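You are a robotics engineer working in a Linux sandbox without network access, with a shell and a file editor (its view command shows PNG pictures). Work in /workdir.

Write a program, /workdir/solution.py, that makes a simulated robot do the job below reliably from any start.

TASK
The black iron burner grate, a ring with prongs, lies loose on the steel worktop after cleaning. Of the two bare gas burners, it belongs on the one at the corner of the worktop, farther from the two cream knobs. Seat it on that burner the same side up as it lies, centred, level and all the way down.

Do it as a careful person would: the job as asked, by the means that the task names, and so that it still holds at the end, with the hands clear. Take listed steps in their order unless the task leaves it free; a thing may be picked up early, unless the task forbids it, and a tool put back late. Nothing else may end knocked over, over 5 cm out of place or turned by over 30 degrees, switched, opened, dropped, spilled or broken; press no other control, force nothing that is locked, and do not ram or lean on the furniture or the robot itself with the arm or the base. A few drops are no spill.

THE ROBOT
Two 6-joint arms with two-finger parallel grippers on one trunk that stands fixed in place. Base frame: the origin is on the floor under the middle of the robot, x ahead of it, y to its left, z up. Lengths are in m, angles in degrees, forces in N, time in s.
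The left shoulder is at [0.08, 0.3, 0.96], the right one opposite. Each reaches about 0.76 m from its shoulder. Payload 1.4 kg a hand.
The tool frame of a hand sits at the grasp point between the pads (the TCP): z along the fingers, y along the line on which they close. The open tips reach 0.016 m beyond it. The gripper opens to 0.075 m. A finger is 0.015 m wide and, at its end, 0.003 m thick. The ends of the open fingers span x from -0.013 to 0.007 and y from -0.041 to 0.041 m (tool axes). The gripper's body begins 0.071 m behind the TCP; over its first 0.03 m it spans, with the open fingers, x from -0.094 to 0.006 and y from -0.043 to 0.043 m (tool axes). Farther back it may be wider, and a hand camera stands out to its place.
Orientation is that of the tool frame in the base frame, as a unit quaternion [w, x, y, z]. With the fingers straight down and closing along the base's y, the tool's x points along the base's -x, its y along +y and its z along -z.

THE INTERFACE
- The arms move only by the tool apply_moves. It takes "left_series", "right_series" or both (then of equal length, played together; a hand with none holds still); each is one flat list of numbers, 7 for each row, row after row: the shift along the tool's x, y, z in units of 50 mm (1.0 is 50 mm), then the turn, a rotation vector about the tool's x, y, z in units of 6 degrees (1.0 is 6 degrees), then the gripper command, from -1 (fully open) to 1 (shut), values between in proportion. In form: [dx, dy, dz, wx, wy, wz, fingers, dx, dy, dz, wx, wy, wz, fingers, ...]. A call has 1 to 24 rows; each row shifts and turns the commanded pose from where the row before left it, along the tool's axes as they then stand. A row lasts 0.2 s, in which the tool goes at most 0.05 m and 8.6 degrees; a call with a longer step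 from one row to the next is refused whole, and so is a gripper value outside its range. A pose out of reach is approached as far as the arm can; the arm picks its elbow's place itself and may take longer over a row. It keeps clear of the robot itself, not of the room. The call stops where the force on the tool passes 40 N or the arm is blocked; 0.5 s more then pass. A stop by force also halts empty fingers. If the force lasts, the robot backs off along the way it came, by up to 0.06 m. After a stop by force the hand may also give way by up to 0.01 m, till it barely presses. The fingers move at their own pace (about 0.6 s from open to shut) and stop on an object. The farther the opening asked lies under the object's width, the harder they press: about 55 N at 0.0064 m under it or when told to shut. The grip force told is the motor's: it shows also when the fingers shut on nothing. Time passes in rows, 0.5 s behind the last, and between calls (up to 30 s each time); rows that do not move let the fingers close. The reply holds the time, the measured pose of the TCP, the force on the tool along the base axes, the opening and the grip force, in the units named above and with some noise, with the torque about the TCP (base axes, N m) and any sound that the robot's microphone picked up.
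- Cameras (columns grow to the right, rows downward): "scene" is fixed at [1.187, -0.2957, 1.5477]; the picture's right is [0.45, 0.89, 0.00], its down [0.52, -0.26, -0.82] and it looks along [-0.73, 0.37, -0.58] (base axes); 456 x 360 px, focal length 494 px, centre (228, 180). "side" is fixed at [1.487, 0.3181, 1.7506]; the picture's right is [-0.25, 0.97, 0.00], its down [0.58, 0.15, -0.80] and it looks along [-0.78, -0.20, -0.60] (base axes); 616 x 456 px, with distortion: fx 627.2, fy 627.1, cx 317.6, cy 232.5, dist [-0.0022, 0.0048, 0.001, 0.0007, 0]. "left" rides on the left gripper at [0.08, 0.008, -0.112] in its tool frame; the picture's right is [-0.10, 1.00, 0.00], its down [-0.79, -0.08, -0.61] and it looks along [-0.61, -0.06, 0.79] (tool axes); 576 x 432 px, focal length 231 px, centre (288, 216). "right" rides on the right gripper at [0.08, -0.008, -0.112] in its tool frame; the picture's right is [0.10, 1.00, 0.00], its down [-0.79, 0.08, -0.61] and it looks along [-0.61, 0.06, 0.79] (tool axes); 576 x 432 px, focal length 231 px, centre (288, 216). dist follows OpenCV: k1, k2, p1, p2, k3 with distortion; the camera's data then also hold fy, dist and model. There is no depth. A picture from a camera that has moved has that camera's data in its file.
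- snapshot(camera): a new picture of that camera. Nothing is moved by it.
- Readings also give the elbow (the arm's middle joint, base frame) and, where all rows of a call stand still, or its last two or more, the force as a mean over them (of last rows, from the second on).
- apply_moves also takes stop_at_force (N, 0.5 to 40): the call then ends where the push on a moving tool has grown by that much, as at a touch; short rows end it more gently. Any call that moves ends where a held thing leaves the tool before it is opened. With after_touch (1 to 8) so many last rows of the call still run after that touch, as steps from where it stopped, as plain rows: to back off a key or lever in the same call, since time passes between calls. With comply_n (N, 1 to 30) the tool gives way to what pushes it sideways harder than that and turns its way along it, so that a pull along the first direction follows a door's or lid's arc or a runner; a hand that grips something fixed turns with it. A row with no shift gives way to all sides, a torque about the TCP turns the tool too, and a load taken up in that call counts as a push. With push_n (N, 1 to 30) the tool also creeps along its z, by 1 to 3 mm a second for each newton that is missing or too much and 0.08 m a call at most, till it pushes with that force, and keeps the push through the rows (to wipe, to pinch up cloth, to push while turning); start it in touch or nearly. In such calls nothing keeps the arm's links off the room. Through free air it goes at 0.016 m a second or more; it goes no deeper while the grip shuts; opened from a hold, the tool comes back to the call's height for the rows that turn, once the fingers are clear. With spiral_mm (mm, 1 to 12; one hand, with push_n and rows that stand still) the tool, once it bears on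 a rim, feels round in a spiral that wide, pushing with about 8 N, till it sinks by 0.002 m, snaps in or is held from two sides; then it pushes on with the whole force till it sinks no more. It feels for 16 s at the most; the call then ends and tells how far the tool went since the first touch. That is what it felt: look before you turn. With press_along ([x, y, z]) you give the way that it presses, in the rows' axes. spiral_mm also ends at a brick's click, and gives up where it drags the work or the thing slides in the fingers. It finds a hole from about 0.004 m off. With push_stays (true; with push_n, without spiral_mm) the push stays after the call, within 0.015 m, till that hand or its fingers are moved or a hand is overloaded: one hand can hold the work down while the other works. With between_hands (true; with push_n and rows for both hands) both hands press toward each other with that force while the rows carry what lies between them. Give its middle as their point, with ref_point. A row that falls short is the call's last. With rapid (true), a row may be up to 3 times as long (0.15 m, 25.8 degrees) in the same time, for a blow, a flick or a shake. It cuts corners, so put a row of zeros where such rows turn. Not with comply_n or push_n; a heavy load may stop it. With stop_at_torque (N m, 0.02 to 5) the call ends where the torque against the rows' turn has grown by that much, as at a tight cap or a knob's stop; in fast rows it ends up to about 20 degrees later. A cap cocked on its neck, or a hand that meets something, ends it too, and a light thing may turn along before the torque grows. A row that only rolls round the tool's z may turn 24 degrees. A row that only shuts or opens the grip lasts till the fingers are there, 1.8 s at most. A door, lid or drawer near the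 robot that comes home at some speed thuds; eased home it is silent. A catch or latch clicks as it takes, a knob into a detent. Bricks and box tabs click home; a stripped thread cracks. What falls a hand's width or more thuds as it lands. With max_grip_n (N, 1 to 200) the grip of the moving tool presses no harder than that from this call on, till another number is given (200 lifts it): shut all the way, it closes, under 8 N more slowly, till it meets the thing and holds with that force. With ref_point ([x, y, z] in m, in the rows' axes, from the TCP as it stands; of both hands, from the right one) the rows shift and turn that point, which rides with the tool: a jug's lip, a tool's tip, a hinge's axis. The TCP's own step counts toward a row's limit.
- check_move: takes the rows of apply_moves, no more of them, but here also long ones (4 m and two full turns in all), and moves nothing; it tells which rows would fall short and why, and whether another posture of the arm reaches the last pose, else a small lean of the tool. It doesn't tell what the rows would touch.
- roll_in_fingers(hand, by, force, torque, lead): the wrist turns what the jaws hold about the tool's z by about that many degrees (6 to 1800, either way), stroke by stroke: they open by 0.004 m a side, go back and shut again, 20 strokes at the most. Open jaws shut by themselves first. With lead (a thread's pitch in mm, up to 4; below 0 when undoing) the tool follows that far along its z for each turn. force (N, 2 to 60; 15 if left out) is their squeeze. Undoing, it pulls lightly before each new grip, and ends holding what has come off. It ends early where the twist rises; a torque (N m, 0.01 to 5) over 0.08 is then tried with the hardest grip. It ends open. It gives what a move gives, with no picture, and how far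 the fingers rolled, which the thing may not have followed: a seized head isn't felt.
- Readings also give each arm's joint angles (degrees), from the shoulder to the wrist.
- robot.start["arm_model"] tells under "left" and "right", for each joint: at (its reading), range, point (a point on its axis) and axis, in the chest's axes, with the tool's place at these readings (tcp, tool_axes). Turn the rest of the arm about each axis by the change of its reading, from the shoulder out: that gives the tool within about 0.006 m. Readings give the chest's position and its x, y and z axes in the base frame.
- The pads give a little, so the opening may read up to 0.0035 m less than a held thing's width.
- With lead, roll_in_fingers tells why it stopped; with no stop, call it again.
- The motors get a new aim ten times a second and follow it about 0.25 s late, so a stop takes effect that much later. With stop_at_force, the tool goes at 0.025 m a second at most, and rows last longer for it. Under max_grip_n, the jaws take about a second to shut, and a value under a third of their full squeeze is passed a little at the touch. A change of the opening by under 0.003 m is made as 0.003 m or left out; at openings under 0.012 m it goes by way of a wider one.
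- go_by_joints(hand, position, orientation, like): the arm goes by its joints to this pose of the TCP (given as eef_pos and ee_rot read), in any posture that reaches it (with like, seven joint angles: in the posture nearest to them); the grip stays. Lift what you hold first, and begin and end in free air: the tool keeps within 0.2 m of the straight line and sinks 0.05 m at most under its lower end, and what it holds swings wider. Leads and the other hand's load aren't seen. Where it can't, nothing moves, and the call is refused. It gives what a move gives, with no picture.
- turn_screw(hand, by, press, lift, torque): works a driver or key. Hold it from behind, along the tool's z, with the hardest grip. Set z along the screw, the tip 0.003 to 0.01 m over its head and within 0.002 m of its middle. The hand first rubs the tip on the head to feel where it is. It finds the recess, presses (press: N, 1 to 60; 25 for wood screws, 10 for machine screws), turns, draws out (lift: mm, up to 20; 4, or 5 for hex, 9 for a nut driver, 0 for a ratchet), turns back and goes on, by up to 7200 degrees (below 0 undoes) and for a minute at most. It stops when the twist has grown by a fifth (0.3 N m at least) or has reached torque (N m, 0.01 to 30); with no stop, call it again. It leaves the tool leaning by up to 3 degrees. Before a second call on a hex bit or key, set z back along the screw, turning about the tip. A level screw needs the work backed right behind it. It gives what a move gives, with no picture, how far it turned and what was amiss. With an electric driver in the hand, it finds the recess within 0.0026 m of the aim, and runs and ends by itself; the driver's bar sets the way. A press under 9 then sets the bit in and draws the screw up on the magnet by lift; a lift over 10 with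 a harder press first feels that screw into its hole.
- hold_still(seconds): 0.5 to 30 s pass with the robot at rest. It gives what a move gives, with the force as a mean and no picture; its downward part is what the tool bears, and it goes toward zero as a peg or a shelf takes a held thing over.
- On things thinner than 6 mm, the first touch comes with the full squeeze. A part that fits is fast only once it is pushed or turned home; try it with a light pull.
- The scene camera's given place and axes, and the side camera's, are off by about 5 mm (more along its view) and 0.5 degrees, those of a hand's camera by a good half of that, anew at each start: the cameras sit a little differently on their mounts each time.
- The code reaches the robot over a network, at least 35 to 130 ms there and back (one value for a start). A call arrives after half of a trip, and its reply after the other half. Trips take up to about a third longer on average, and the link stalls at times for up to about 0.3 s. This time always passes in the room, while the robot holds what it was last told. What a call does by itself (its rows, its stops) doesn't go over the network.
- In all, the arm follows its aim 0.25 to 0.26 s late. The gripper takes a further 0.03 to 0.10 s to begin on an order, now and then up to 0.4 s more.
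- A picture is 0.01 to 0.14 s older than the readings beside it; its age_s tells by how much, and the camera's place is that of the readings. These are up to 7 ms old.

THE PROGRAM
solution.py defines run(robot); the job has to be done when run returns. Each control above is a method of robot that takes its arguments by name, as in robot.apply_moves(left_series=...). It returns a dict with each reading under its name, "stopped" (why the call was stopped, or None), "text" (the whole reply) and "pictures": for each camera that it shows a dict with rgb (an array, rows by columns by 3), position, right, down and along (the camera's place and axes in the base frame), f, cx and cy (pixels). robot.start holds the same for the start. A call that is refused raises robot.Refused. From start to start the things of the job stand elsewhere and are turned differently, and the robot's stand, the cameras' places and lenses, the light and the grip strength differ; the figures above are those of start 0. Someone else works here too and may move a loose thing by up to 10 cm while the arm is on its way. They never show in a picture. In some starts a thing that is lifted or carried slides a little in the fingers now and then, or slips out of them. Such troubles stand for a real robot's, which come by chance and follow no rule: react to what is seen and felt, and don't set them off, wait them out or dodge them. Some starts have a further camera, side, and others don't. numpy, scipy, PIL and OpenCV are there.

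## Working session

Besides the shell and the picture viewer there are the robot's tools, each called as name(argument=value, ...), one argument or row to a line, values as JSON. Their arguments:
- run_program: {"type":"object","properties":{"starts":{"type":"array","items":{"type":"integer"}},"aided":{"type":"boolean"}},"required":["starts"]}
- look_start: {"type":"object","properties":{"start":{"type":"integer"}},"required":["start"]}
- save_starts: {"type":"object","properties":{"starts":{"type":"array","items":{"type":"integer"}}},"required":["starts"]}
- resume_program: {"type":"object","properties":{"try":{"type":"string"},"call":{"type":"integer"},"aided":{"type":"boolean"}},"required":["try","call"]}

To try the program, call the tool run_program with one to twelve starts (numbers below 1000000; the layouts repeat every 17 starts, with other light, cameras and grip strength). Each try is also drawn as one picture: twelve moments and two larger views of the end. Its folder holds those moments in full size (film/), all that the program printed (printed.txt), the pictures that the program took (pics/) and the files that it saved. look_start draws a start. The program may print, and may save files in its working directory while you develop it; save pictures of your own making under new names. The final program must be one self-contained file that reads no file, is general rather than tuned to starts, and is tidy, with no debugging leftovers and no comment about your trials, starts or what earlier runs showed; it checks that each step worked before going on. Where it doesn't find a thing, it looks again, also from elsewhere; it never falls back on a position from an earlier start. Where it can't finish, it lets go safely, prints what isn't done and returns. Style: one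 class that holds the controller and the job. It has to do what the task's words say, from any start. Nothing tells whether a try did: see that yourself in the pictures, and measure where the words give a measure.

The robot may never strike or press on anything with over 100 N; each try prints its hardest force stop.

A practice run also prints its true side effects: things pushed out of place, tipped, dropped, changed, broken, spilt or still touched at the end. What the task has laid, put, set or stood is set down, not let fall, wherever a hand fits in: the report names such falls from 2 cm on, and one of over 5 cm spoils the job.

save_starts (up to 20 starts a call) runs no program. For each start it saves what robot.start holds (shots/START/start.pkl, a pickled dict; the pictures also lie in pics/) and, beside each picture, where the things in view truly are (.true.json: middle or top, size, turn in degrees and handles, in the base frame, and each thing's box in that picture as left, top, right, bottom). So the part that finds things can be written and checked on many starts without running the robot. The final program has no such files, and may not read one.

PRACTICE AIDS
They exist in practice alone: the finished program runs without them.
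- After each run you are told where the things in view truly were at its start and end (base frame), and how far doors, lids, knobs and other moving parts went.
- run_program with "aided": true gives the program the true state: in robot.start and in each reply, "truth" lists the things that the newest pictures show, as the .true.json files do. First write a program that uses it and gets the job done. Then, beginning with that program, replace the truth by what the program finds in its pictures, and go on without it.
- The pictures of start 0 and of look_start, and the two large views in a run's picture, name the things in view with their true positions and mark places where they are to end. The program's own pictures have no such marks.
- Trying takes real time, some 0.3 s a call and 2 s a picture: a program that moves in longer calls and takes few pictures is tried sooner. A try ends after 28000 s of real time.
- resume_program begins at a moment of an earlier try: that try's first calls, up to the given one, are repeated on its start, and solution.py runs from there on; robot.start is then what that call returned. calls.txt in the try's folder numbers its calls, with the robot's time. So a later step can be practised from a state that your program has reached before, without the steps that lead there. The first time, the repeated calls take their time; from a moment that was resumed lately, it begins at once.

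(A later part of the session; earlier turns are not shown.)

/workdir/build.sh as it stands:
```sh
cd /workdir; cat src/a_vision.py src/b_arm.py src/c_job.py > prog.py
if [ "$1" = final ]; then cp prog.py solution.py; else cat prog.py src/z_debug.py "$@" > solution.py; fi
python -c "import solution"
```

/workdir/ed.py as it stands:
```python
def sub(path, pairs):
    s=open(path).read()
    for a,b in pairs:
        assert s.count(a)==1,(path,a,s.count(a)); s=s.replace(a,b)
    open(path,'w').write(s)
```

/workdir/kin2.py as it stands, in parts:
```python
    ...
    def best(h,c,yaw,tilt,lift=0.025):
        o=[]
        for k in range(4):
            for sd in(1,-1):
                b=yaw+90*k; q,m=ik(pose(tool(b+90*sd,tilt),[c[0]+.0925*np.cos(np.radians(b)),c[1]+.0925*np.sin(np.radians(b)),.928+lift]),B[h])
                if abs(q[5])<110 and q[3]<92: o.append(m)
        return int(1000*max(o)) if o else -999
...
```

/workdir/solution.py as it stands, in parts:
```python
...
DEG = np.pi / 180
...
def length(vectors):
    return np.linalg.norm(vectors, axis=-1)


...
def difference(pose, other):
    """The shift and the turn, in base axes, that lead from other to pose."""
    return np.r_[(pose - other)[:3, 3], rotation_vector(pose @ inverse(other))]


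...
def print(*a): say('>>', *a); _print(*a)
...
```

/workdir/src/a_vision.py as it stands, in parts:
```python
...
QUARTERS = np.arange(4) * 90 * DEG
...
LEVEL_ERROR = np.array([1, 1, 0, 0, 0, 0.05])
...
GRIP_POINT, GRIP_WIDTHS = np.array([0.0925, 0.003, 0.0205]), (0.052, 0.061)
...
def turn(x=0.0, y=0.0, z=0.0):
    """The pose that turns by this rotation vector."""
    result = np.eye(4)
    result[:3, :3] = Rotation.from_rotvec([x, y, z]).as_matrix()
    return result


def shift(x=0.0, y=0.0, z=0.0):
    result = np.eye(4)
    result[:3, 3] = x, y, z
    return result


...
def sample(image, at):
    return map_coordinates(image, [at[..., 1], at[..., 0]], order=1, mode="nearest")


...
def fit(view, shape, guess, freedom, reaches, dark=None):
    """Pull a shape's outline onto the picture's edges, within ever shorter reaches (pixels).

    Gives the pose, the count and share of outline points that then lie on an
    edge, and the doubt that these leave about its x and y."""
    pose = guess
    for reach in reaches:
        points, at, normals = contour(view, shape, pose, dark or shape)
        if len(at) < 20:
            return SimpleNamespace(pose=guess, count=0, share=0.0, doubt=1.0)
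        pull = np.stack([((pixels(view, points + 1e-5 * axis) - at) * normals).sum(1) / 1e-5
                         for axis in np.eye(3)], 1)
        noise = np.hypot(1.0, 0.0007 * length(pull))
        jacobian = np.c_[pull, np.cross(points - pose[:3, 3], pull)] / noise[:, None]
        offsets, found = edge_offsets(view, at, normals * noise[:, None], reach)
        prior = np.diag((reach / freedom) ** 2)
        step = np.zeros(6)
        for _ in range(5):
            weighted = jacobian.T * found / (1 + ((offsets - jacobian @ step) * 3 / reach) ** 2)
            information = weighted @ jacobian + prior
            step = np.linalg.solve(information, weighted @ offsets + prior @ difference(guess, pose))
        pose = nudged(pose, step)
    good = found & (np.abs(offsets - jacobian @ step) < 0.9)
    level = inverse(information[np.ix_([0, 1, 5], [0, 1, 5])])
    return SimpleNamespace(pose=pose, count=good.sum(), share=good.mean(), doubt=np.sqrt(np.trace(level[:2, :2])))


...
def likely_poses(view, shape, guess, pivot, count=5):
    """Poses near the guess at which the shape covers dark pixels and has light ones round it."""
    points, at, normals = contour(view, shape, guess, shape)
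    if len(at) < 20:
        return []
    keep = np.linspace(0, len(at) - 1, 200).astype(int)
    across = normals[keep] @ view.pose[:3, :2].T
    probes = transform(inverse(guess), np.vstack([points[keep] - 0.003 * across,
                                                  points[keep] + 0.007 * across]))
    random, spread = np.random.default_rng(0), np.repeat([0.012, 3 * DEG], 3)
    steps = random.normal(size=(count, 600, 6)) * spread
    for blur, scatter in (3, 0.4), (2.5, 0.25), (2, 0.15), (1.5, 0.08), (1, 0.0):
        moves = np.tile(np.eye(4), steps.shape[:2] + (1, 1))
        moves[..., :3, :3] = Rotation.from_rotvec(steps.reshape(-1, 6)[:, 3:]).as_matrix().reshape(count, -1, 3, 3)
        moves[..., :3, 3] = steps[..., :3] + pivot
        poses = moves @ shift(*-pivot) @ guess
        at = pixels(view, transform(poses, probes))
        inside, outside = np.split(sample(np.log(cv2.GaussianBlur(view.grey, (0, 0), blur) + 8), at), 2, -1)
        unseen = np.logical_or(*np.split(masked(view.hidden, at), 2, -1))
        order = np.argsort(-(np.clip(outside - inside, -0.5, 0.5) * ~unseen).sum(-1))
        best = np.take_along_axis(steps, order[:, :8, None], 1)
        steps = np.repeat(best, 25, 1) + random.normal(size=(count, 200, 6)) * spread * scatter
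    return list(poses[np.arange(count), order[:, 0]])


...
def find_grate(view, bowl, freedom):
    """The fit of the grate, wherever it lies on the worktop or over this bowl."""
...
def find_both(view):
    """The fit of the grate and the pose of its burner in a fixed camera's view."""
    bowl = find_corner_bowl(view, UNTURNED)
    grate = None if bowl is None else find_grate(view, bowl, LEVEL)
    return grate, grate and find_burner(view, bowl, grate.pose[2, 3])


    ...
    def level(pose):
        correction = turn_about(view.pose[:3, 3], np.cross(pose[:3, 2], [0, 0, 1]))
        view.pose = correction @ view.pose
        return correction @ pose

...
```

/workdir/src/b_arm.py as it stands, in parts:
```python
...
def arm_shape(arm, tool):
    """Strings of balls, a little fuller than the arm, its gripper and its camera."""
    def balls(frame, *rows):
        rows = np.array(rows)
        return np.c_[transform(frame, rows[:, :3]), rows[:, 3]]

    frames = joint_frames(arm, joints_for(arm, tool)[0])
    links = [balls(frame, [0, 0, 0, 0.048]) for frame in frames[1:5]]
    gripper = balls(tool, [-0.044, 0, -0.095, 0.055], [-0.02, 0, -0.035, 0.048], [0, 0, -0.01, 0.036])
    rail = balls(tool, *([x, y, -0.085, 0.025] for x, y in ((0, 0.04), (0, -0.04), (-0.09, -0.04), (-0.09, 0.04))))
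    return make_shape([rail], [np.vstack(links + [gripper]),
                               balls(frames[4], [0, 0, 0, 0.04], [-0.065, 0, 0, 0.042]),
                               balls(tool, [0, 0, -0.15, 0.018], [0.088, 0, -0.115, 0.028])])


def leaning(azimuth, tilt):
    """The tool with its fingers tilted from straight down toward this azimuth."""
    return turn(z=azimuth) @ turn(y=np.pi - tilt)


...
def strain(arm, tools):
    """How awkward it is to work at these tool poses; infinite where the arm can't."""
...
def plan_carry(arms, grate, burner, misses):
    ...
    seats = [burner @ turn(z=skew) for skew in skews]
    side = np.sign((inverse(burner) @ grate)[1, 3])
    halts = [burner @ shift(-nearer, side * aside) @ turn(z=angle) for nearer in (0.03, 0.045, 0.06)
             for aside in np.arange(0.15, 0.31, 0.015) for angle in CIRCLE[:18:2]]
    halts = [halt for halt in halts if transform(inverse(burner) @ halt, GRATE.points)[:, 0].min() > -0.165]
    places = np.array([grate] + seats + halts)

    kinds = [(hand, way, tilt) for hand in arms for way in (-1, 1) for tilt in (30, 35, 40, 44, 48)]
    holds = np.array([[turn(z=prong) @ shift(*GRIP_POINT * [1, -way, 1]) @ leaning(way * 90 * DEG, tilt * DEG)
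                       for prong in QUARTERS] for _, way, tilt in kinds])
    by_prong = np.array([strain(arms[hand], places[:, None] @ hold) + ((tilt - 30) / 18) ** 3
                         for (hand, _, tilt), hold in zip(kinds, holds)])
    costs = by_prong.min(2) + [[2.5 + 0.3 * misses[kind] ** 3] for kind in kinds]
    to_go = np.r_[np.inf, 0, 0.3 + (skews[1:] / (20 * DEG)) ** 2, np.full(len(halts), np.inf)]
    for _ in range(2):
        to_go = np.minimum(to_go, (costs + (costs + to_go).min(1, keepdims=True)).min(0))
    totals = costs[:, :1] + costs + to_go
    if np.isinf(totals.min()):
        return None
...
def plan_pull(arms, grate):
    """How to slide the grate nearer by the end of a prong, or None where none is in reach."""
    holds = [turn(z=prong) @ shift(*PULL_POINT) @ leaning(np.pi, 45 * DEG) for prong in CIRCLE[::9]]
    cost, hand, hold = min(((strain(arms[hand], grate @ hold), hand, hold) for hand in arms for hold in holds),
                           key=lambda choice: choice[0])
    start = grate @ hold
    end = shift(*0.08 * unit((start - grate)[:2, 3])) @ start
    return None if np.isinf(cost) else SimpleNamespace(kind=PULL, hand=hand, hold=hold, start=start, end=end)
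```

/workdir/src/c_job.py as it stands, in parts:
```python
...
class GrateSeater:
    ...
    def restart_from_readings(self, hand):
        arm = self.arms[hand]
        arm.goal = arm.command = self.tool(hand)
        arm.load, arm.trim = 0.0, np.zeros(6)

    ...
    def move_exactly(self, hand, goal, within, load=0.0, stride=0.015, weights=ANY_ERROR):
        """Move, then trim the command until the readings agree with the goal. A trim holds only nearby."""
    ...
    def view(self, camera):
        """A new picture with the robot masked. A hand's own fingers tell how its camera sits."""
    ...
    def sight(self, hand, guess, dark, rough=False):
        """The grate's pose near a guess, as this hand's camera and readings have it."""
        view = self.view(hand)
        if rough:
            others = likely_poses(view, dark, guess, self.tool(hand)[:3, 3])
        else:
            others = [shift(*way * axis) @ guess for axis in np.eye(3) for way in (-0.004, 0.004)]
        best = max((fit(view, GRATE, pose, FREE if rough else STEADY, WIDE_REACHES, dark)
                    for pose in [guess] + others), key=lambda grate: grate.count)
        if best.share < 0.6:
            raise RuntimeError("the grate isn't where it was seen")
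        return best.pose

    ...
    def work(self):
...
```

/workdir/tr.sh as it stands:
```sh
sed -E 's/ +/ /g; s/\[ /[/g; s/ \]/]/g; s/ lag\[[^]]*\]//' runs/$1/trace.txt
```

run_program(
  starts=[16,15,11],
  aided=true,
)

```text
start 16: the program ran to its end; ended at 118 s after 57 calls; force stops 0; side effects: none; picture: runs/011_start16/film.png
truly, at the start (base frame, m): burner grate middle [0.598, -0.068, 0.922], turned 47.0 degrees; right burner's grate seat top [0.629, 0.157, 0.91], turned -180.0 degrees; oven temperature dial middle [0.611, 0.27, 0.726], turned to 0.0 degrees (shut 0.0, open 260.0); drip bowl middle [0.629, 0.157, 0.893], turned -180.0 degrees
truly, at the end (base frame, m): burner grate middle [0.632, 0.156, 0.92], turned 72.0 degrees; right burner's grate seat top [0.629, 0.157, 0.91], turned -180.0 degrees
truly, parts that move: oven temperature dial turns from 0 (shut) to 260 (open) degrees: 0 at the start, 0 to 0 on the way, 0 at the end
Done: the grate was last seen 1 mm from the corner burner's middle.

start 15: the program ran to its end; ended at 179 s after 110 calls; force stops 0; side effects: none; picture: runs/011_start15/film.png
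truly, at the start (base frame, m): burner grate middle [0.686, -0.162, 0.922], turned -117.0 degrees; right burner's grate seat top [0.679, 0.157, 0.91], turned -180.0 degrees; oven temperature dial middle [0.661, 0.27, 0.726], turned to 0.0 degrees (shut 0.0, open 260.0); drip bowl middle [0.679, 0.157, 0.893], turned -180.0 degrees
truly, at the end (base frame, m): burner grate middle [0.68, 0.154, 0.92], turned -88.0 degrees; right burner's grate seat top [0.679, 0.157, 0.91], turned -180.0 degrees
truly, parts that move: oven temperature dial turns from 0 (shut) to 260 (open) degrees: 0 at the start, 0 to 0 on the way, 0 at the end; oven mode dial turns from 0 (shut) to 270 (open) degrees: 0 at the start, 0 to 0 on the way, 0 at the end
Done: the grate was last seen 4 mm from the corner burner's middle.

start 11: the program ran to its end; ended at 198 s after 97 calls; force stops 0; side effects: none; picture: runs/011_start11/film.png
truly, at the start (base frame, m): burner grate middle [0.608, -0.162, 0.922], turned 117.0 degrees; right burner's grate seat top [0.629, 0.057, 0.91], turned -180.0 degrees; oven temperature dial middle [0.611, 0.17, 0.726], turned to 0.0 degrees (shut 0.0, open 260.0); drip bowl middle [0.629, 0.057, 0.893], turned -180.0 degrees
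truly, at the end (base frame, m): burner grate middle [0.633, 0.055, 0.92], turned 170.0 degrees; right burner's grate seat top [0.629, 0.057, 0.91], turned -180.0 degrees
truly, parts that move: oven temperature dial turns from 0 (shut) to 260 (open) degrees: 0 at the start, 0 to 0 on the way, 0 at the end
A step failed: the grate isn't where it was seen.
Done: the grate was last seen 1 mm from the corner burner's middle.
```

```bash
cd /workdir && for r in runs/011_*; do r=${r#runs/}; echo $r; bash tr.sh $r | grep -E "byhand|==|>>|sight" | sed -E 's/fing[0-9][^s]*//; s/doubt[0-9.]* //; s/sh\[([0-9.]+), [^]]*, ([0-9.]+)\]/sh\1..\2/; s/(0\.[0-9]{2})[0-9]{8,}/\1/' | cut -c1-190; done
```

```text
011_start11
 byhand ('left', 0.43) [0.623 -0.151 0.909] [-14. -220.1] yaw29 ['[-11.2 -220.6] sh0.98 n585', '[-13. -219.9] sh0.98 n584'] true[-21. -219.] t0
== right tilt35 az29 at[0.575 -0.072 0.93] turn53 to[-0.045 -0.15] 
 sight sh0.89..0.89 n440 d[-10.4 -8.8 -0.5][-0.5 0.6 0.7]
 sight sh0.07..0.1 n41 d[12.1 -1.9 6.9][0. 0.1 -0.]
>> A step failed: the grate isn't where it was seen.
 byhand ('left', 0.43) [0.639 -0.22 0.909] [2.8 -288.6] yaw29 ['[4. -288.9] sh0.98 n447', '[1.5 -288.4] sh0.98 n446'] true[-7. -288.] t0
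== right tilt40 az29 at[0.591 -0.141 0.929] turn54 to[-0.045 -0.15] 
 sight sh0.89..0.88 n458 d[-11.1 -9.1 0.6][-0.8 0.3 0.7]
 sight sh0.85..0.86 n398 d[0.2 -0.7 0.3][0.1 -0.1 -0.1]
 sight sh0.84..0.84 n254 d[-0. 0.8 -0.1][-0.1 0.1 0.1]
 byhand ('left', 0.43) [0.596 -0.088 0.91] [-40.9 -156.8] yaw-7 ['[-40.1 -157.2] sh0.96 n505', '[-41.1 -156.9] sh0.96 n504'] true[-46. -156.] t0
== left tilt48 az-7 at[0.605 0.005 0.93] turn-0 to[0. 0.] 
 sight sh0.29..0.86 n344 d[-8.8 -17.3 9.3][-2.8 -0.2 -0.3]
 sight sh0.84..0.84 n268 d[-0.5 2.9 -0.6][-0.1 0.2 0.1]
 sight sh0.79..0.81 n181 d[1.2 1.8 -0.6][0.1 -0.2 0.1]
 byhand ('left', 0.43) [0.627 0.067 0.91] [-11.9 2.2] yaw-8 ['[1.8 -1.3] sh0.92 n188', '[-9.1 0.6] sh0.93 n205'] true[-8. 1.] t0
== left tilt44 az-8 at[0.636 0.159 0.931] turn-0 to[0. -0.] 
 sight sh0.91..0.91 n170 d[-0.3 -13.4 4.3][-1.9 -0.3 -0.2]
 sight sh0.88..0.88 n160 d[-1.3 1. -0.5][-0.3 0.1 -0.]
 sight sh0.82..0.82 n99 d[0. 2.3 0.1][-0. 0.1 0.2]
 byhand ('left', 0.43) [0.64 0.065 0.91] [-0.4 -0.6] yaw-7 ['[11.2 -3.2] sh0.96 n194', '[14.8 -4.5] sh0.96 n196'] true[4. -2.] t0
>> Done: the grate was last seen 1 mm from the corner burner's middle.
011_start15
 byhand ('left', 0.43) [0.671 -0.181 0.911] [-6.3 -318.5] yaw-29 ['[4.7 -318.7] sh0.98 n501', '[1.3 -318.2] sh0.98 n501'] true[7. -319.] t0
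== right tilt44 az-29 at[0.623 -0.26 0.931] turn28 to[-0.045 -0.15] 
 sight sh0.89..0.89 n509 d[13. 16.8 -11.1][0.2 2.6 2.3]
 sight sh0.9..0.9 n399 d[3.2 -2.2 1.8][-0. -0.1 -0.2]
 sight sh0.87..0.87 n260 d[1.6 -0.6 1.3][0.2 0.1 -0.2]
 byhand ('left', 0.43) [0.629 -0.012 0.912] [-49.6 -149.3] yaw-1 ['[-39. -149.] sh0.98 n559', '[-40.8 -148.9] sh0.98 n561'] true[-43. -152.] t0
== left tilt48 az-1 at[0.626 0.081 0.932] turn0 to[0. 0.] 
 sight sh0.85..0.85 n421 d[8.1 14.2 5.7][1.8 -2.1 0.9]
 sight sh0.78..0.78 n245 d[-1.5 2.2 -1.1][-0.1 -0. 0.3]
 sight sh0.74..0.73 n168 d[-1.8 -0.2 -1.2][0.2 -0.1 0.1]
 sight sh0.76..0.77 n166 d[-1.9 -2.7 0.8][0. 0.1 -0.2]
 sight sh0.75..0.74 n172 d[0.8 -0.7 0.][-0. -0.2 -0.1]
 byhand ('left', 0.43) [0.681 0.131 0.911] [1.5 -5.4] yaw-1 ['[14.3 -6.4] sh0.99 n181', '[15.5 -6.6] sh0.99 n181'] true[4. -6.] t0
== left tilt48 az-1 at[0.68 0.224 0.931] turn0 to[-0. 0.] 
 sight sh0.83..0.83 n193 d[4.5 21. 3.][2.3 -2.1 0.1]
 sight sh0.83..0.83 n124 d[-3.4 1.1 -1.5][-0. -0. 0.3]
 sight sh0.68..0.72 n114 d[-1.6 -0.9 -1.5][0.3 -0.1 0.5]
 sight sh0.71..0.72 n115 d[0.1 -1.4 0.7][0.1 -0. 0.3]
 sight sh0.72..0.72 n113 d[-1.5 -1.9 0.9][0.1 0.2 -0.2]
 byhand ('left', 0.43) [0.679 0.135 0.91] [-2.7 -2.7] yaw-1 ['[11.7 -2.8] sh0.96 n171', '[11.5 -2.8] sh0.96 n175'] true[1. -3.] t0
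>> Done: the grate was last seen 4 mm from the corner burner's middle.
011_start16
 byhand ('left', 0.43) [0.592 -0.076 0.912] [-36.7 -223.2] yaw-45 ['[-26.1 -222.8] sh0.94 n668', '[-30.6 -222.7] sh0.94 n669'] true[-31. -225.] t0
== left tilt48 az-45 at[0.525 -0.139 0.933] turn24 to[0. 0.] 
 sight sh0.84..0.83 n461 d[9.2 -1.1 12.2][-0.3 -2.2 0.5]
 sight sh0.78..0.78 n337 d[-3.1 0.1 0.2][0.2 -0.1 0.1]
 sight sh0.78..0.79 n187 d[-2.5 -0.3 -0.8][0.2 0.1 -0.1]
 byhand ('left', 0.43) [0.625 0.14 0.911] [-4.9 -5.8] yaw-21 ['[7. -6.5] sh0.95 n205', '[4.7 -6.] sh0.91 n202'] true[-3. -7.] t0
== left tilt40 az-21 at[0.589 0.055 0.932] turn1 to[-0. 0.] 
 sight sh0.86..0.87 n175 d[6.3 6.2 8.5][1.1 -1.6 0.2]
 sight sh0.8..0.8 n170 d[-2.8 1.5 -0.6][-0. 0.1 0.3]
 sight sh0.71..0.71 n98 d[-0.5 -1.4 -0.9][0.1 -0.2 -0.]
 byhand ('left', 0.43) [0.632 0.145 0.912] [1.3 -0.1] yaw-19 ['[13. -0.6] sh0.94 n204', '[13.7 -1.] sh0.93 n200'] true[3. -1.] t0
>> Done: the grate was last seen 1 mm from the corner burner's middle.
```

View /workdir/runs/011_start11/film.png

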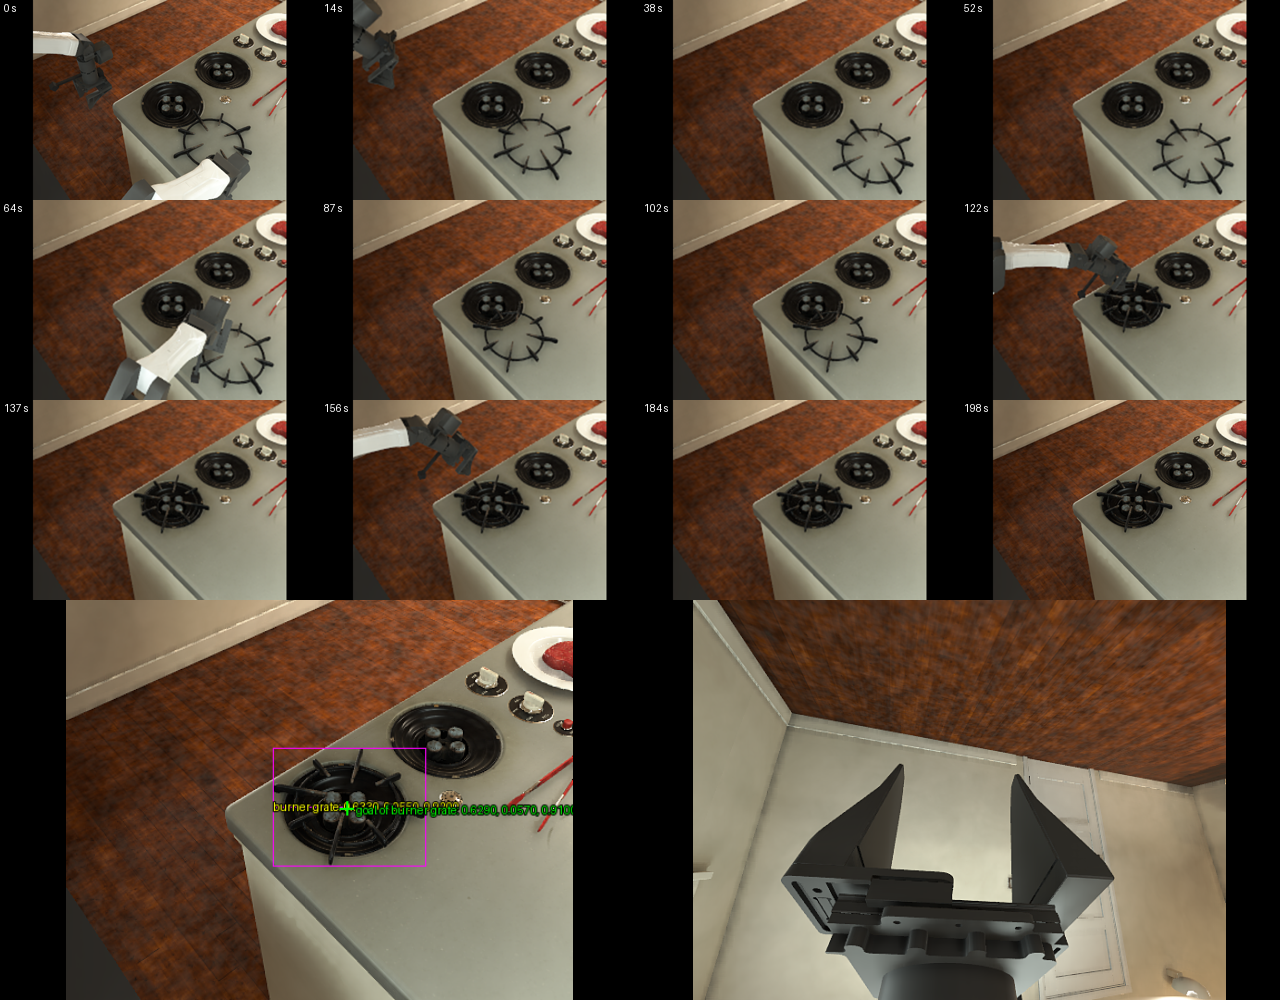

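```bash
cd /workdir && python - <<'E'
from ed import sub
if 'jump' not in open('src/c_job.py').read():
    sub('src/c_job.py',[('''        if best.share < 0.6:
''','''        jump = difference(best.pose, guess)
        if best.share < 0.6 or length(jump[:3]) > 0.06 or length(jump[3:]) > 20 * DEG:
''')])
E
bash build.sh final; python -m pyflakes solution.py 2>&1 | head; awk 'length>110{c++} END{print c" lines over 110"}' solution.py; python - <<'E'
import ast,re
s=open('/workdir/solution.py').read(); t=ast.parse(s)
names=[n.name for n in ast.walk(t) if isinstance(n,(ast.FunctionDef,ast.ClassDef))]+[x.id for n in t.body if isinstance(n,ast.Assign) for g in n.targets for x in ast.walk(g) if isinstance(x,ast.Name)]
print('unused:',[n for n in names if len(re.findall(r'\b'+n+r'\b',s))<2], len(s.splitlines()))
E
cat src/c_job.py
```

```text
python3.13: No module named pyflakes
5 lines over 110
unused: ['run', '__init__'] 882


# ---------------------------------------------------------------- the job

class GrateSeater:
    """Moves the arms and does the job. A step that didn't work raises RuntimeError."""

    def __init__(self, robot):
        self.robot = robot
        self.readings = robot.start
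        self.cameras = [name for name in robot.start["pictures"] if name not in HANDS]
        self.burners = {}
        self.misses = Counter()
        self.hand_at_work = None
        self.hands_out = list(HANDS)
        self.arms = {hand: arm_geometry(robot.start["arm_model"][hand], robot.start["chest position"])
                     for hand in HANDS}
        for hand, arm in self.arms.items():
            arm.grip, arm.burden, arm.shortfall = OPEN, np.zeros(3), 0.0
            arm.mount, arm.mount_count = np.eye(4), 0
            self.restart_from_readings(hand)

    # Moving

    def tool(self, hand):
        w, x, y, z = self.readings[f"{hand}_ee_rot"]
        return shift(*self.readings[f"{hand}_eef_pos"]) @ turn(*Rotation.from_quat([x, y, z, w]).as_rotvec())

    def opening(self, hand):
        return self.readings[f"{hand}_grip_width"]

    def restart_from_readings(self, hand):
        arm = self.arms[hand]
        arm.goal = arm.command = self.tool(hand)
        arm.load, arm.trim = 0.0, np.zeros(6)

    def rows_to(self, hand, goal, load, trim, stride):
        """Rows that lead the soft joints by as much as the borne share of the grate makes them sag."""
        arm, rows = self.arms[hand], []
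        for share, pose in swinging_path(arm, arm.goal, goal, stride, 6 * abs(load - arm.load)):
            angles = joints_for(arm, nudged(pose, arm.trim + share * (trim - arm.trim)))[0]
            sag = load_torques(arm, angles, transform(pose, arm.burden)[0]) / STIFFNESS
            command = joint_frames(arm, angles + sag * (arm.load + share * (load - arm.load)))[-1]
            rows += rows_between(arm.command, command, arm.grip)
            arm.command = command
        arm.goal, arm.load, arm.trim = goal, load, trim
        return rows

    def play(self, rows):
        count = max(map(len, rows.values()))
        for hand in rows:
            rows[hand] += [np.r_[np.zeros(6), self.arms[hand].grip]] * (count - len(rows[hand]))
        for first in range(0, count, 24):
            self.readings = self.robot.apply_moves(
                **{f"{hand}_series": np.ravel(rows[hand][first:first + 24]).tolist() for hand in rows})
            if self.readings["stopped"] or "out of reach" in self.readings["text"]:
                for hand in rows:
                    self.restart_from_readings(hand)
                raise RuntimeError(self.readings["stopped"] or "a pose was out of reach")

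    def move(self, goals, load=0.0, trim=np.zeros(6), stride=0.045):
        self.play({hand: self.rows_to(hand, goal, load, trim, stride) for hand, goal in goals.items()})

    def move_exactly(self, hand, goal, within, load=0.0, stride=0.015, weights=ANY_ERROR):
        """Move, then trim the command until the readings agree with the goal. A trim holds only nearby."""
        arm = self.arms[hand]
        trim = arm.trim * (length((goal - arm.goal)[:3, 3]) < 0.05)
        for _ in range(8):
            self.move({hand: goal}, load, trim, stride)
            error = difference(goal, self.tool(hand))
            if length(error * weights) < within:
                return
            trim = np.clip(trim + error * (weights > 0), -MOST_TRIM, MOST_TRIM)
        if length(error * weights) > 0.03:
            raise RuntimeError(f"the {hand} hand was held back")

    def set_grip(self, hand, grip):
        self.arms[hand].grip = grip
        self.play({hand: [np.r_[np.zeros(6), grip]] * 3})

    def ease_down(self, hand):
        """Give in to the held grate until the worktop bears it and the hand sinks no further."""
        for _ in range(6):
            before = self.tool(hand)
            self.move({hand: shift(z=-0.008) @ before})
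            if (before - self.tool(hand))[2, 3] < 0.002:
                return

    def clear_hands(self):
        """Let go of the grate where it lies, draw back and swing the hands out of the cameras' way."""
        hand = self.hand_at_work
        if hand:
            if self.arms[hand].grip == SHUT and self.opening(hand) > 0.002:
                self.ease_down(hand)
            self.set_grip(hand, OPEN)
            self.move({hand: shift(z=0.01) @ self.tool(hand) @ shift(z=-0.06)}, stride=0.025)
            self.hand_at_work = None
        if self.hands_out:
            self.move({hand: shift(z=max(0, TRAVEL_HEIGHT - self.tool(hand)[2, 3])) @ self.arms[hand].goal
                       for hand in self.hands_out})
            self.move({hand: resting(self.arms[hand], HANDS[hand] * 75 * DEG, TRAVEL_HEIGHT + 0.02)
                       for hand in self.hands_out})
            self.hands_out = []

    # Looking

    def view(self, camera):
        """A new picture with the robot masked. A hand's own fingers tell how its camera sits."""
        view = make_view(self.robot.snapshot(camera=camera)["pictures"][camera])
        if camera not in HANDS:
            for hand, arm in self.arms.items():
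                view.hidden |= silhouette(view, arm_shape(arm, self.tool(hand)), np.eye(4))
            return view
        arm, tool, shape = self.arms[camera], self.tool(camera), fingers(self.opening(camera))
        view.hidden[int(view.centre[1] + 0.3 * view.focal[1]):] = 1
        seen = fit(view, shape, tool, 0.3 * UNTURNED, WIDE_REACHES)
        if seen.share > 0.6 and seen.count > arm.mount_count:
            arm.mount, arm.mount_count = inverse(seen.pose) @ tool, seen.count
        view.pose = tool @ arm.mount @ inverse(tool) @ view.pose
        view.hidden |= cv2.dilate(silhouette(view, shape, tool), np.ones((11, 11), np.uint8))
        return view

    def look_from_afar(self, freedom):
        """The poses of the grate and of its burner by the fixed cameras, or None.

        Each camera measures from the burner as it first saw it, so that its own error drops out."""
        found = []
        for camera in self.cameras:
            view, burner = self.view(camera), self.burners.get(camera)
            grate, burner = find_both(view) if burner is None else (find_grate(view, burner, freedom), burner)
            self.burners[camera] = burner
            if grate and burner is not None:
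                found.append((grate.count, grate.pose, burner))
        if not found:
            return None
        counts, grates, burners = map(np.array, zip(*found))
        offsets, best = (grates - burners)[:, :2, 3], counts.argmax()
        mean = np.average(offsets, 0, counts * (length(offsets - offsets[best]) < 0.008))
        return grates[best], shift(*offsets[best] - mean) @ burners[best]

    def look_by_hand(self, hand, swing):
        self.hands_out = [hand]
        self.move({hand: resting(self.arms[hand], -HANDS[hand] * swing, LOOKOUT_HEIGHT)})
        grate, burner = find_both_aslant(self.view(hand))
        self.clear_hands()
        return None if burner is None else (grate.pose, burner)

    def survey(self):
        """The poses of the grate and of its burner, from wherever they can be seen."""
        found = self.look_from_afar(LYING) or self.look_from_afar(FREE)
        for swing in 25 * DEG, 40 * DEG:
            for hand in HANDS:
                found = found or self.look_by_hand(hand, swing)
        if not found:
            raise RuntimeError("the grate or its burner isn't to be seen")
        return found

    def sight(self, hand, guess, dark, rough=False):
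        """The grate's pose near a guess, as this hand's camera and readings have it."""
        view = self.view(hand)
        if rough:
            others = likely_poses(view, dark, guess, self.tool(hand)[:3, 3])
        else:
            others = [shift(*way * axis) @ guess for axis in np.eye(3) for way in (-0.004, 0.004)]
        best = max((fit(view, GRATE, pose, FREE if rough else STEADY, WIDE_REACHES, dark)
                    for pose in [guess] + others), key=lambda grate: grate.count)
        jump = difference(best.pose, guess)
        if best.share < 0.6 or length(jump[:3]) > 0.06 or length(jump[3:]) > 20 * DEG:
            raise RuntimeError("the grate isn't where it was seen")
        return best.pose

    # Handling

    def take(self, leg, grate, burner):
        """Bring the fingers round the prong by sight and shut them."""
        hand, arm, dark = leg.hand, self.arms[leg.hand], grate_with_bowl(grate, burner)
        self.hands_out = [hand]
        self.move({hand: shift(z=0.05) @ leg.start @ shift(z=-0.06)})
        grate = self.sight(hand, grate, dark, rough=True)
        planned, spare = joints_for(arm, np.array([leg.start, grate @ leg.hold]))[1]
        arm.shortfall = max(arm.shortfall, planned - spare)
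        if spare < 0.006:
            raise RuntimeError("the prong is farther off than it seemed")
        self.hand_at_work = hand
        self.move_exactly(hand, grate @ leg.hold @ shift(z=-0.04), 0.005, stride=0.025)
        grate = self.sight(hand, grate, dark)
        for _ in range(4):
            self.move_exactly(hand, grate @ leg.hold, 0.0025)
            grate = self.sight(hand, grate, dark)
            miss = (inverse(self.tool(hand)) @ grate @ leg.hold)[:3, 3]
            if length(miss * [1, 0.5, 1]) < 0.003:
                self.set_grip(hand, SHUT)
                self.check_hold(leg)
                return
        raise RuntimeError("the fingers didn't get round the prong")

    def check_hold(self, leg):
        least, most = PULL_WIDTHS if leg.kind == PULL else GRIP_WIDTHS
        if not least < self.opening(leg.hand) < most:
            raise RuntimeError("the fingers don't hold the prong")

    def carry(self, leg):
        """Lift the held grate just clear of the worktop, carry it and set it down."""
        self.arms[leg.hand].burden = inverse(leg.hold)[:3, 3]
        start = self.tool(leg.hand)
        end = end_as_read(self.arms[leg.hand], leg, start)
        for pose in start, end:
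            self.move_exactly(leg.hand, shift(z=LIFT) @ pose, 0.005, load=1.0, stride=0.025)
            self.check_hold(leg)
        drift = self.set_down(leg, end)
        if leg.seats:
            self.centre(leg, drift)

    def set_down(self, leg, pose):
        """Hover over this pose and lower the grate; gives how far the hand drifted in lowering it."""
        self.move_exactly(leg.hand, shift(z=0.003) @ pose, 0.0015, load=1.0, stride=0.005, weights=LEVEL_ERROR)
        hovering = self.tool(leg.hand)
        self.move({leg.hand: shift(z=-0.006) @ pose})
        self.check_hold(leg)
        return (self.tool(leg.hand) - hovering)[:2, 3]

    def centre(self, leg, drift):
        """Shift the held grate to the burner's middle, as far as the cameras see past the arm."""
        for _ in range(4):
            found = self.look_from_afar(LYING)
            if not found:
                return
            grate, burner = found
            way = (burner - grate)[:2, 3]
            if not 0.6 * TOLERANCE < length(way) < 0.04:
                return
            drift = self.set_down(leg, shift(*way - drift) @ self.tool(leg.hand))

    def pull(self, leg):
        self.move({leg.hand: end_as_read(self.arms[leg.hand], leg, self.tool(leg.hand))}, stride=0.012)
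        self.check_hold(leg)

    def advance(self, grate, burner):
        """Take the grate one leg of its way."""
        leg = plan_carry(self.arms, grate, burner, self.misses) or plan_pull(self.arms, grate)
        if leg is None:
            raise RuntimeError("the grate is out of reach")
        self.misses[leg.kind] += 1
        self.take(leg, grate, burner)
        self.misses[leg.kind] = 0
        if leg.kind == PULL:
            self.pull(leg)
        else:
            self.carry(leg)

    def work(self):
        state = "the grate wasn't found"
        for rounds_left in range(ROUNDS, -1, -1):
            try:
                self.clear_hands()
                grate, burner = self.survey()
                offset = length((grate - burner)[:2, 3])
                state = f"the grate was last seen {1000 * offset:.0f} mm from the corner burner's middle"
                if offset < TOLERANCE and slant(grate) < 4 * DEG:
                    print(f"Done: {state}.")
                    return
                if rounds_left:
                    self.advance(grate, burner)
            except (RuntimeError, self.robot.Refused) as trouble:
                print(f"A step failed: {trouble}.")
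        print(f"Not done, the grate isn't seated: {state}.")


def run(robot):
    GrateSeater(robot).work()
```

```bash
cd /workdir && python - <<'E'
from ed import sub
sub('src/c_job.py',[('''            self.readings = self.robot.apply_moves(
                **{f"{hand}_series": np.ravel(rows[hand][first:first + 24]).tolist() for hand in rows})
            if self.readings["stopped"] or "out of reach" in self.readings["text"]:
                for hand in rows:
                    self.restart_from_readings(hand)
                raise RuntimeError(self.readings["stopped"] or "a pose was out of reach")
''','''            series = {f"{hand}_series": np.ravel(rows[hand][first:first + 24]).tolist() for hand in rows}
            try:
                self.readings = self.robot.apply_moves(**series)
                if self.readings["stopped"] or "out of reach" in self.readings["text"]:
                    raise RuntimeError(self.readings["stopped"] or "a pose was out of reach")
            except (RuntimeError, self.robot.Refused):
                for hand in rows:
                    self.restart_from_readings(hand)
                raise
'''),
('''            grate, burner = find_both(view) if burner is None else (find_grate(view, burner, freedom), burner)
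            self.burners[camera] = burner
''','''            if burner is None:
                grate, burner = find_both(view)
                self.burners[camera] = burner
            else:
                grate = find_grate(view, burner, freedom)
'''),
('''        self.move_exactly(leg.hand, shift(z=0.003) @ pose, 0.0015, load=1.0, stride=0.005, weights=LEVEL_ERROR)
''','''        self.move_exactly(leg.hand, shift(z=0.003) @ pose, 0.0015,
                          load=1.0, stride=0.005, weights=LEVEL_ERROR)
'''),
('''    def work(self):
''','''    def work(self):
        """Look with the hands clear, and go on until the grate is seen to lie centred and level."""
'''),
])
sub('src/a_vision.py',[
('''    return SimpleNamespace(pose=pose, count=good.sum(), share=good.mean(), doubt=np.sqrt(np.trace(level[:2, :2])))''',
'''    return SimpleNamespace(pose=pose, count=good.sum(), share=good.mean(),
                           doubt=np.sqrt(np.trace(level[:2, :2])))'''),
('''        moves[..., :3, :3] = Rotation.from_rotvec(steps.reshape(-1, 6)[:, 3:]).as_matrix().reshape(count, -1, 3, 3)
''','''        turns = Rotation.from_rotvec(steps.reshape(-1, 6)[:, 3:])
        moves[..., :3, :3] = turns.as_matrix().reshape(count, -1, 3, 3)
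'''),
('''        inside, outside = np.split(sample(np.log(cv2.GaussianBlur(view.grey, (0, 0), blur) + 8), at), 2, -1)
''','''        light = np.log(cv2.GaussianBlur(view.grey, (0, 0), blur) + 8)
        inside, outside = np.split(sample(light, at), 2, -1)
'''),
])
sub('src/b_arm.py',[
('''    rail = balls(tool, *([x, y, -0.085, 0.025] for x, y in ((0, 0.04), (0, -0.04), (-0.09, -0.04), (-0.09, 0.04))))
''','''    corners = (0, 0.04), (0, -0.04), (-0.09, -0.04), (-0.09, 0.04)
    rail = balls(tool, *([x, y, -0.085, 0.025] for x, y in corners))
'''),
('''    holds = np.array([[turn(z=prong) @ shift(*GRIP_POINT * [1, -way, 1]) @ leaning(way * 90 * DEG, tilt * DEG)
                       for prong in QUARTERS] for _, way, tilt in kinds])
''','''    grips = [shift(*GRIP_POINT * [1, -way, 1]) @ leaning(way * 90 * DEG, tilt * DEG) for _, way, tilt in kinds]
    holds = np.array([[turn(z=prong) @ grip for prong in QUARTERS] for grip in grips])
'''),
('''    cost, hand, hold = min(((strain(arms[hand], grate @ hold), hand, hold) for hand in arms for hold in holds),
                           key=lambda choice: choice[0])
''','''    choices = [(strain(arms[hand], grate @ hold), hand, hold) for hand in arms for hold in holds]
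    cost, hand, hold = min(choices, key=lambda choice: choice[0])
'''),
])
E
bash build.sh final; awk 'length>110{print NR": "length}' solution.py; grep -c "Debug\|pickle\|open(" solution.py; md5sum solution.py
```

```text
592: 111
0
d66b1d5944b20b2723004e794c5cc216  solution.py
```

run_program(
  starts=[20,21,22,23,24,25,26,27,28,29,30,31],
)

```text
start 20: the program ran to its end; ended at 149 s after 95 calls; force stops 0; side effects: none; picture: runs/012_start20/film.png
truly, at the start (base frame, m): burner grate middle [0.572, -0.08, 0.922], turned -176.0 degrees; right burner's grate seat top [0.629, 0.157, 0.91], turned -180.0 degrees; oven temperature dial middle [0.611, 0.27, 0.726], turned to 0.0 degrees (shut 0.0, open 260.0); drip bowl middle [0.629, 0.157, 0.893], turned -180.0 degrees
truly, at the end (base frame, m): burner grate middle [0.629, 0.158, 0.92], turned 180.0 degrees; right burner's grate seat top [0.629, 0.157, 0.91], turned -180.0 degrees
truly, parts that move: oven temperature dial turns from 0 (shut) to 260 (open) degrees: 0 at the start, 0 to 0 on the way, 0 at the end; oven mode dial turns from 0 (shut) to 270 (open) degrees: 0 at the start, 0 to 0 on the way, 0 at the end
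A step failed: the grate isn't where it was seen.
A step failed: stopped in row 7 (left hand): the held thing left the tool; the commanded pose is now the measured one.
Done: the grate was last seen 1 mm from the corner burner's middle.

start 21: the program ran to its end; ended at 86 s after 58 calls; force stops 0; side effects: none; picture: runs/012_start21/film.png
truly, at the start (base frame, m): burner grate middle [0.558, -0.156, 0.922], turned 96.0 degrees; right burner's grate seat top [0.629, 0.107, 0.91], turned -180.0 degrees; oven temperature dial middle [0.611, 0.22, 0.726], turned to 0.0 degrees (shut 0.0, open 260.0); drip bowl middle [0.629, 0.107, 0.893], turned -180.0 degrees
truly, at the end (base frame, m): burner grate middle [0.629, 0.106, 0.92], turned 91.0 degrees; right burner's grate seat top [0.629, 0.107, 0.91], turned -180.0 degrees
truly, parts that move: oven temperature dial turns from 0 (shut) to 260 (open) degrees: 0 at the start, 0 to 0 on the way, 0 at the end
Done: the grate was last seen 1 mm from the corner burner's middle.

start 22: the program ran to its end; ended at 103 s after 69 calls; force stops 0; side effects: none; picture: runs/012_start22/film.png
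truly, at the start (base frame, m): burner grate middle [0.678, -0.224, 0.922], turned -165.0 degrees; right burner's grate seat top [0.679, 0.107, 0.91], turned -180.0 degrees; oven temperature dial middle [0.661, 0.22, 0.726], turned to 0.0 degrees (shut 0.0, open 260.0); drip bowl middle [0.679, 0.107, 0.893], turned -180.0 degrees
truly, at the end (base frame, m): burner grate middle [0.678, 0.108, 0.92], turned -100.0 degrees; right burner's grate seat top [0.679, 0.107, 0.91], turned -180.0 degrees
truly, parts that move: oven temperature dial turns from 0 (shut) to 260 (open) degrees: 0 at the start, 0 to 0 on the way, 0 at the end
Done: the grate was last seen 1 mm from the corner burner's middle.

start 23: the program ran to its end; ended at 106 s after 70 calls; force stops 0; side effects: none; picture: runs/012_start23/film.png
truly, at the start (base frame, m): burner grate middle [0.628, -0.179, 0.922], turned 158.0 degrees; right burner's grate seat top [0.629, 0.107, 0.91], turned -180.0 degrees; oven temperature dial middle [0.611, 0.22, 0.726], turned to 0.0 degrees (shut 0.0, open 260.0); drip bowl middle [0.629, 0.107, 0.893], turned -180.0 degrees
truly, at the end (base frame, m): burner grate middle [0.627, 0.109, 0.92], turned -178.0 degrees; right burner's grate seat top [0.629, 0.107, 0.91], turned -180.0 degrees
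truly, parts that move: oven temperature dial turns from 0 (shut) to 260 (open) degrees: 0 at the start, 0 to 0 on the way, 0 at the end
A step failed: the grate isn't where it was seen.
Done: the grate was last seen 2 mm from the corner burner's middle.

start 24: the program ran to its end; ended at 68 s after 40 calls; force stops 0; side effects: none; picture: runs/012_start24/film.png
truly, at the start (base frame, m): burner grate middle [0.582, -0.121, 0.922], turned 111.0 degrees; right burner's grate seat top [0.629, 0.157, 0.91], turned -180.0 degrees; drip bowl middle [0.629, 0.157, 0.893], turned -180.0 degrees
truly, at the end (base frame, m): burner grate middle [0.63, 0.159, 0.92], turned 175.0 degrees; right burner's grate seat top [0.629, 0.157, 0.91], turned -180.0 degrees
Done: the grate was last seen 2 mm from the corner burner's middle.

start 25: the program ran to its end; ended at 56 s after 36 calls; force stops 0; side effects: none; picture: runs/012_start25/film.png
truly, at the start (base frame, m): burner grate middle [0.562, -0.128, 0.922], turned -11.0 degrees; right burner's grate seat top [0.629, 0.107, 0.91], turned -180.0 degrees; oven temperature dial middle [0.611, 0.22, 0.726], turned to 0.0 degrees (shut 0.0, open 260.0); drip bowl middle [0.629, 0.107, 0.893], turned -180.0 degrees
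truly, at the end (base frame, m): burner grate middle [0.63, 0.107, 0.92], turned -11.0 degrees; right burner's grate seat top [0.629, 0.107, 0.91], turned -180.0 degrees
truly, parts that move: oven temperature dial turns from 0 (shut) to 260 (open) degrees: 0 at the start, 0 to 0 on the way, 0 at the end; oven mode dial turns from 0 (shut) to 270 (open) degrees: 0 at the start, 0 to 0 on the way, 0 at the end
Done: the grate was last seen 1 mm from the corner burner's middle.

start 26: the program ran to its end; ended at 54 s after 32 calls; force stops 0; side effects: none; picture: runs/012_start26/film.png
truly, at the start (base frame, m): burner grate middle [0.596, -0.1, 0.922], turned 17.0 degrees; right burner's grate seat top [0.629, 0.107, 0.91], turned -180.0 degrees; oven temperature dial middle [0.611, 0.22, 0.726], turned to 0.0 degrees (shut 0.0, open 260.0); drip bowl middle [0.629, 0.107, 0.893], turned -180.0 degrees
truly, at the end (base frame, m): burner grate middle [0.631, 0.104, 0.92], turned 81.0 degrees; right burner's grate seat top [0.629, 0.107, 0.91], turned -180.0 degrees
truly, parts that move: oven temperature dial turns from 0 (shut) to 260 (open) degrees: 0 at the start, 0 to 0 on the way, 0 at the end; oven mode dial turns from 0 (shut) to 270 (open) degrees: 0 at the start, 0 to 0 on the way, 0 at the end
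Done: the grate was last seen 2 mm from the corner burner's middle.

start 27: the program ran to its end; ended at 97 s after 69 calls; force stops 0; side effects: none; picture: runs/012_start27/film.png
truly, at the start (base frame, m): burner grate middle [0.576, -0.171, 0.922], turned -77.0 degrees; right burner's grate seat top [0.629, 0.057, 0.91], turned -180.0 degrees; drip bowl middle [0.629, 0.057, 0.893], turned -180.0 degrees
truly, at the end (base frame, m): burner grate middle [0.632, 0.057, 0.92], turned -98.0 degrees; right burner's grate seat top [0.629, 0.057, 0.91], turned -180.0 degrees
Done: the grate was last seen 2 mm from the corner burner's middle.

start 28: the program ran to its end; ended at 58 s after 40 calls; force stops 0; side effects: none; picture: runs/012_start28/film.png
truly, at the start (base frame, m): burner grate middle [0.608, -0.162, 0.922], turned 117.0 degrees; right burner's grate seat top [0.629, 0.057, 0.91], turned -180.0 degrees; oven temperature dial middle [0.611, 0.17, 0.726], turned to 0.0 degrees (shut 0.0, open 260.0); drip bowl middle [0.629, 0.057, 0.893], turned -180.0 degrees
truly, at the end (base frame, m): burner grate middle [0.629, 0.059, 0.92], turned 92.0 degrees; right burner's grate seat top [0.629, 0.057, 0.91], turned -180.0 degrees
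truly, parts that move: oven temperature dial turns from 0 (shut) to 260 (open) degrees: 0 at the start, 0 to 0 on the way, 0 at the end; oven mode dial turns from 0 (shut) to 270 (open) degrees: 0 at the start, 0 to 0 on the way, 0 at the end
Done: the grate was last seen 2 mm from the corner burner's middle.

start 29: the program ran to its end; ended at 121 s after 77 calls; force stops 0; side effects: none; picture: runs/012_start29/film.png
truly, at the start (base frame, m): burner grate middle [0.572, -0.093, 0.922], turned -148.0 degrees; right burner's grate seat top [0.629, 0.157, 0.91], turned -180.0 degrees; oven temperature dial middle [0.611, 0.27, 0.726], turned to 0.0 degrees (shut 0.0, open 260.0); drip bowl middle [0.629, 0.157, 0.893], turned -180.0 degrees
truly, at the end (base frame, m): burner grate middle [0.628, 0.157, 0.92], turned -100.0 degrees; right burner's grate seat top [0.629, 0.157, 0.91], turned -180.0 degrees
truly, parts that move: oven temperature dial turns from 0 (shut) to 260 (open) degrees: 0 at the start, 0 to 0 on the way, 0 at the end; oven mode dial turns from 0 (shut) to 270 (open) degrees: 0 at the start, 0 to 0 on the way, 0 at the end
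A step failed: the grate isn't where it was seen.
Done: the grate was last seen 1 mm from the corner burner's middle.

start 30: the program ran to its end; ended at 62 s after 43 calls; force stops 0; side effects: none; picture: runs/012_start30/film.png
truly, at the start (base frame, m): burner grate middle [0.595, -0.159, 0.922], turned -32.0 degrees; right burner's grate seat top [0.629, 0.057, 0.91], turned -180.0 degrees; oven temperature dial middle [0.611, 0.17, 0.726], turned to 0.0 degrees (shut 0.0, open 260.0); drip bowl middle [0.629, 0.057, 0.893], turned -180.0 degrees
truly, at the end (base frame, m): burner grate middle [0.63, 0.058, 0.92], turned -19.0 degrees; right burner's grate seat top [0.629, 0.057, 0.91], turned -180.0 degrees
truly, parts that move: oven temperature dial turns from 0 (shut) to 260 (open) degrees: 0 at the start, 0 to 0 on the way, 0 at the end
Done: the grate was last seen 0 mm from the corner burner's middle.

start 31: the program ran to its end; ended at 91 s after 57 calls; force stops 0; side effects: none; picture: runs/012_start31/film.png
truly, at the start (base frame, m): burner grate middle [0.675, -0.17, 0.922], turned -151.0 degrees; right burner's grate seat top [0.679, 0.157, 0.91], turned -180.0 degrees; oven temperature dial middle [0.661, 0.27, 0.726], turned to 0.0 degrees (shut 0.0, open 260.0); drip bowl middle [0.679, 0.157, 0.893], turned -180.0 degrees
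truly, at the end (base frame, m): burner grate middle [0.677, 0.157, 0.92], turned -89.0 degrees; right burner's grate seat top [0.679, 0.157, 0.91], turned -180.0 degrees
truly, parts that move: oven temperature dial turns from 0 (shut) to 260 (open) degrees: 0 at the start, 0 to 0 on the way, 0 at the end; oven mode dial turns from 0 (shut) to 270 (open) degrees: 0 at the start, 0 to 0 on the way, 0 at the end
Done: the grate was last seen 2 mm from the corner burner's middle.
```

```bash
cd /workdir && ls runs/012_start20 runs/012_start20/film | head -40 && cat > ends.py <<'E'
import sys,glob,json,cv2,numpy as np,re,os
ims=[]
for r in sorted(glob.glob('runs/'+sys.argv[1]+'_*')):
    f=sorted(glob.glob(r+'/pics/*scene.png'))[-1]; c=json.load(open(f[:-4]+'.json')); im=cv2.imread(f)
    n=int(r.split('start')[1]); t=json.load(open(sorted(glob.glob(f'shots/{n%17}/**/*.true.json',recursive=True),key=os.path.getsize)[-1]))
    p=np.array([x for x in t['things'] if 'seat' in x['name']][0]['top'])-c['position']
    u,v=[int(c['f']*(p@c[a])/(p@c['along'])+c[b]) for a,b in (('right','cx'),('down','cy'))]
    im=cv2.copyMakeBorder(im,150,150,150,150,cv2.BORDER_CONSTANT)[v+65:v+235,u+40:u+260]
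    im=cv2.resize(im,None,fx=2,fy=2,interpolation=cv2.INTER_CUBIC); cv2.putText(im,f"{n}{'' if glob.glob(r+'/pics/*side.png') else ' no side'}",(5,22),0,.7,(0,255,255),2); ims.append(im)
while len(ims)%4: ims.append(0*ims[0])
cv2.imwrite(f'my/ends_{sys.argv[1]}.png',np.vstack([np.hstack(ims[k:k+4]) for k in range(0,len(ims),4)]))
E
python ends.py 012
```

```text
runs/012_start20:
calls.txt
film
film.png
pics
printed.txt
solution.py

runs/012_start20/film:
00_0s.png
01_5s.png
02_29s.png
03_38s.png
04_55s.png
05_66s.png
06_87s.png
07_99s.png
08_119s.png
09_128s.png
10_148s.png
11_149s.png
```

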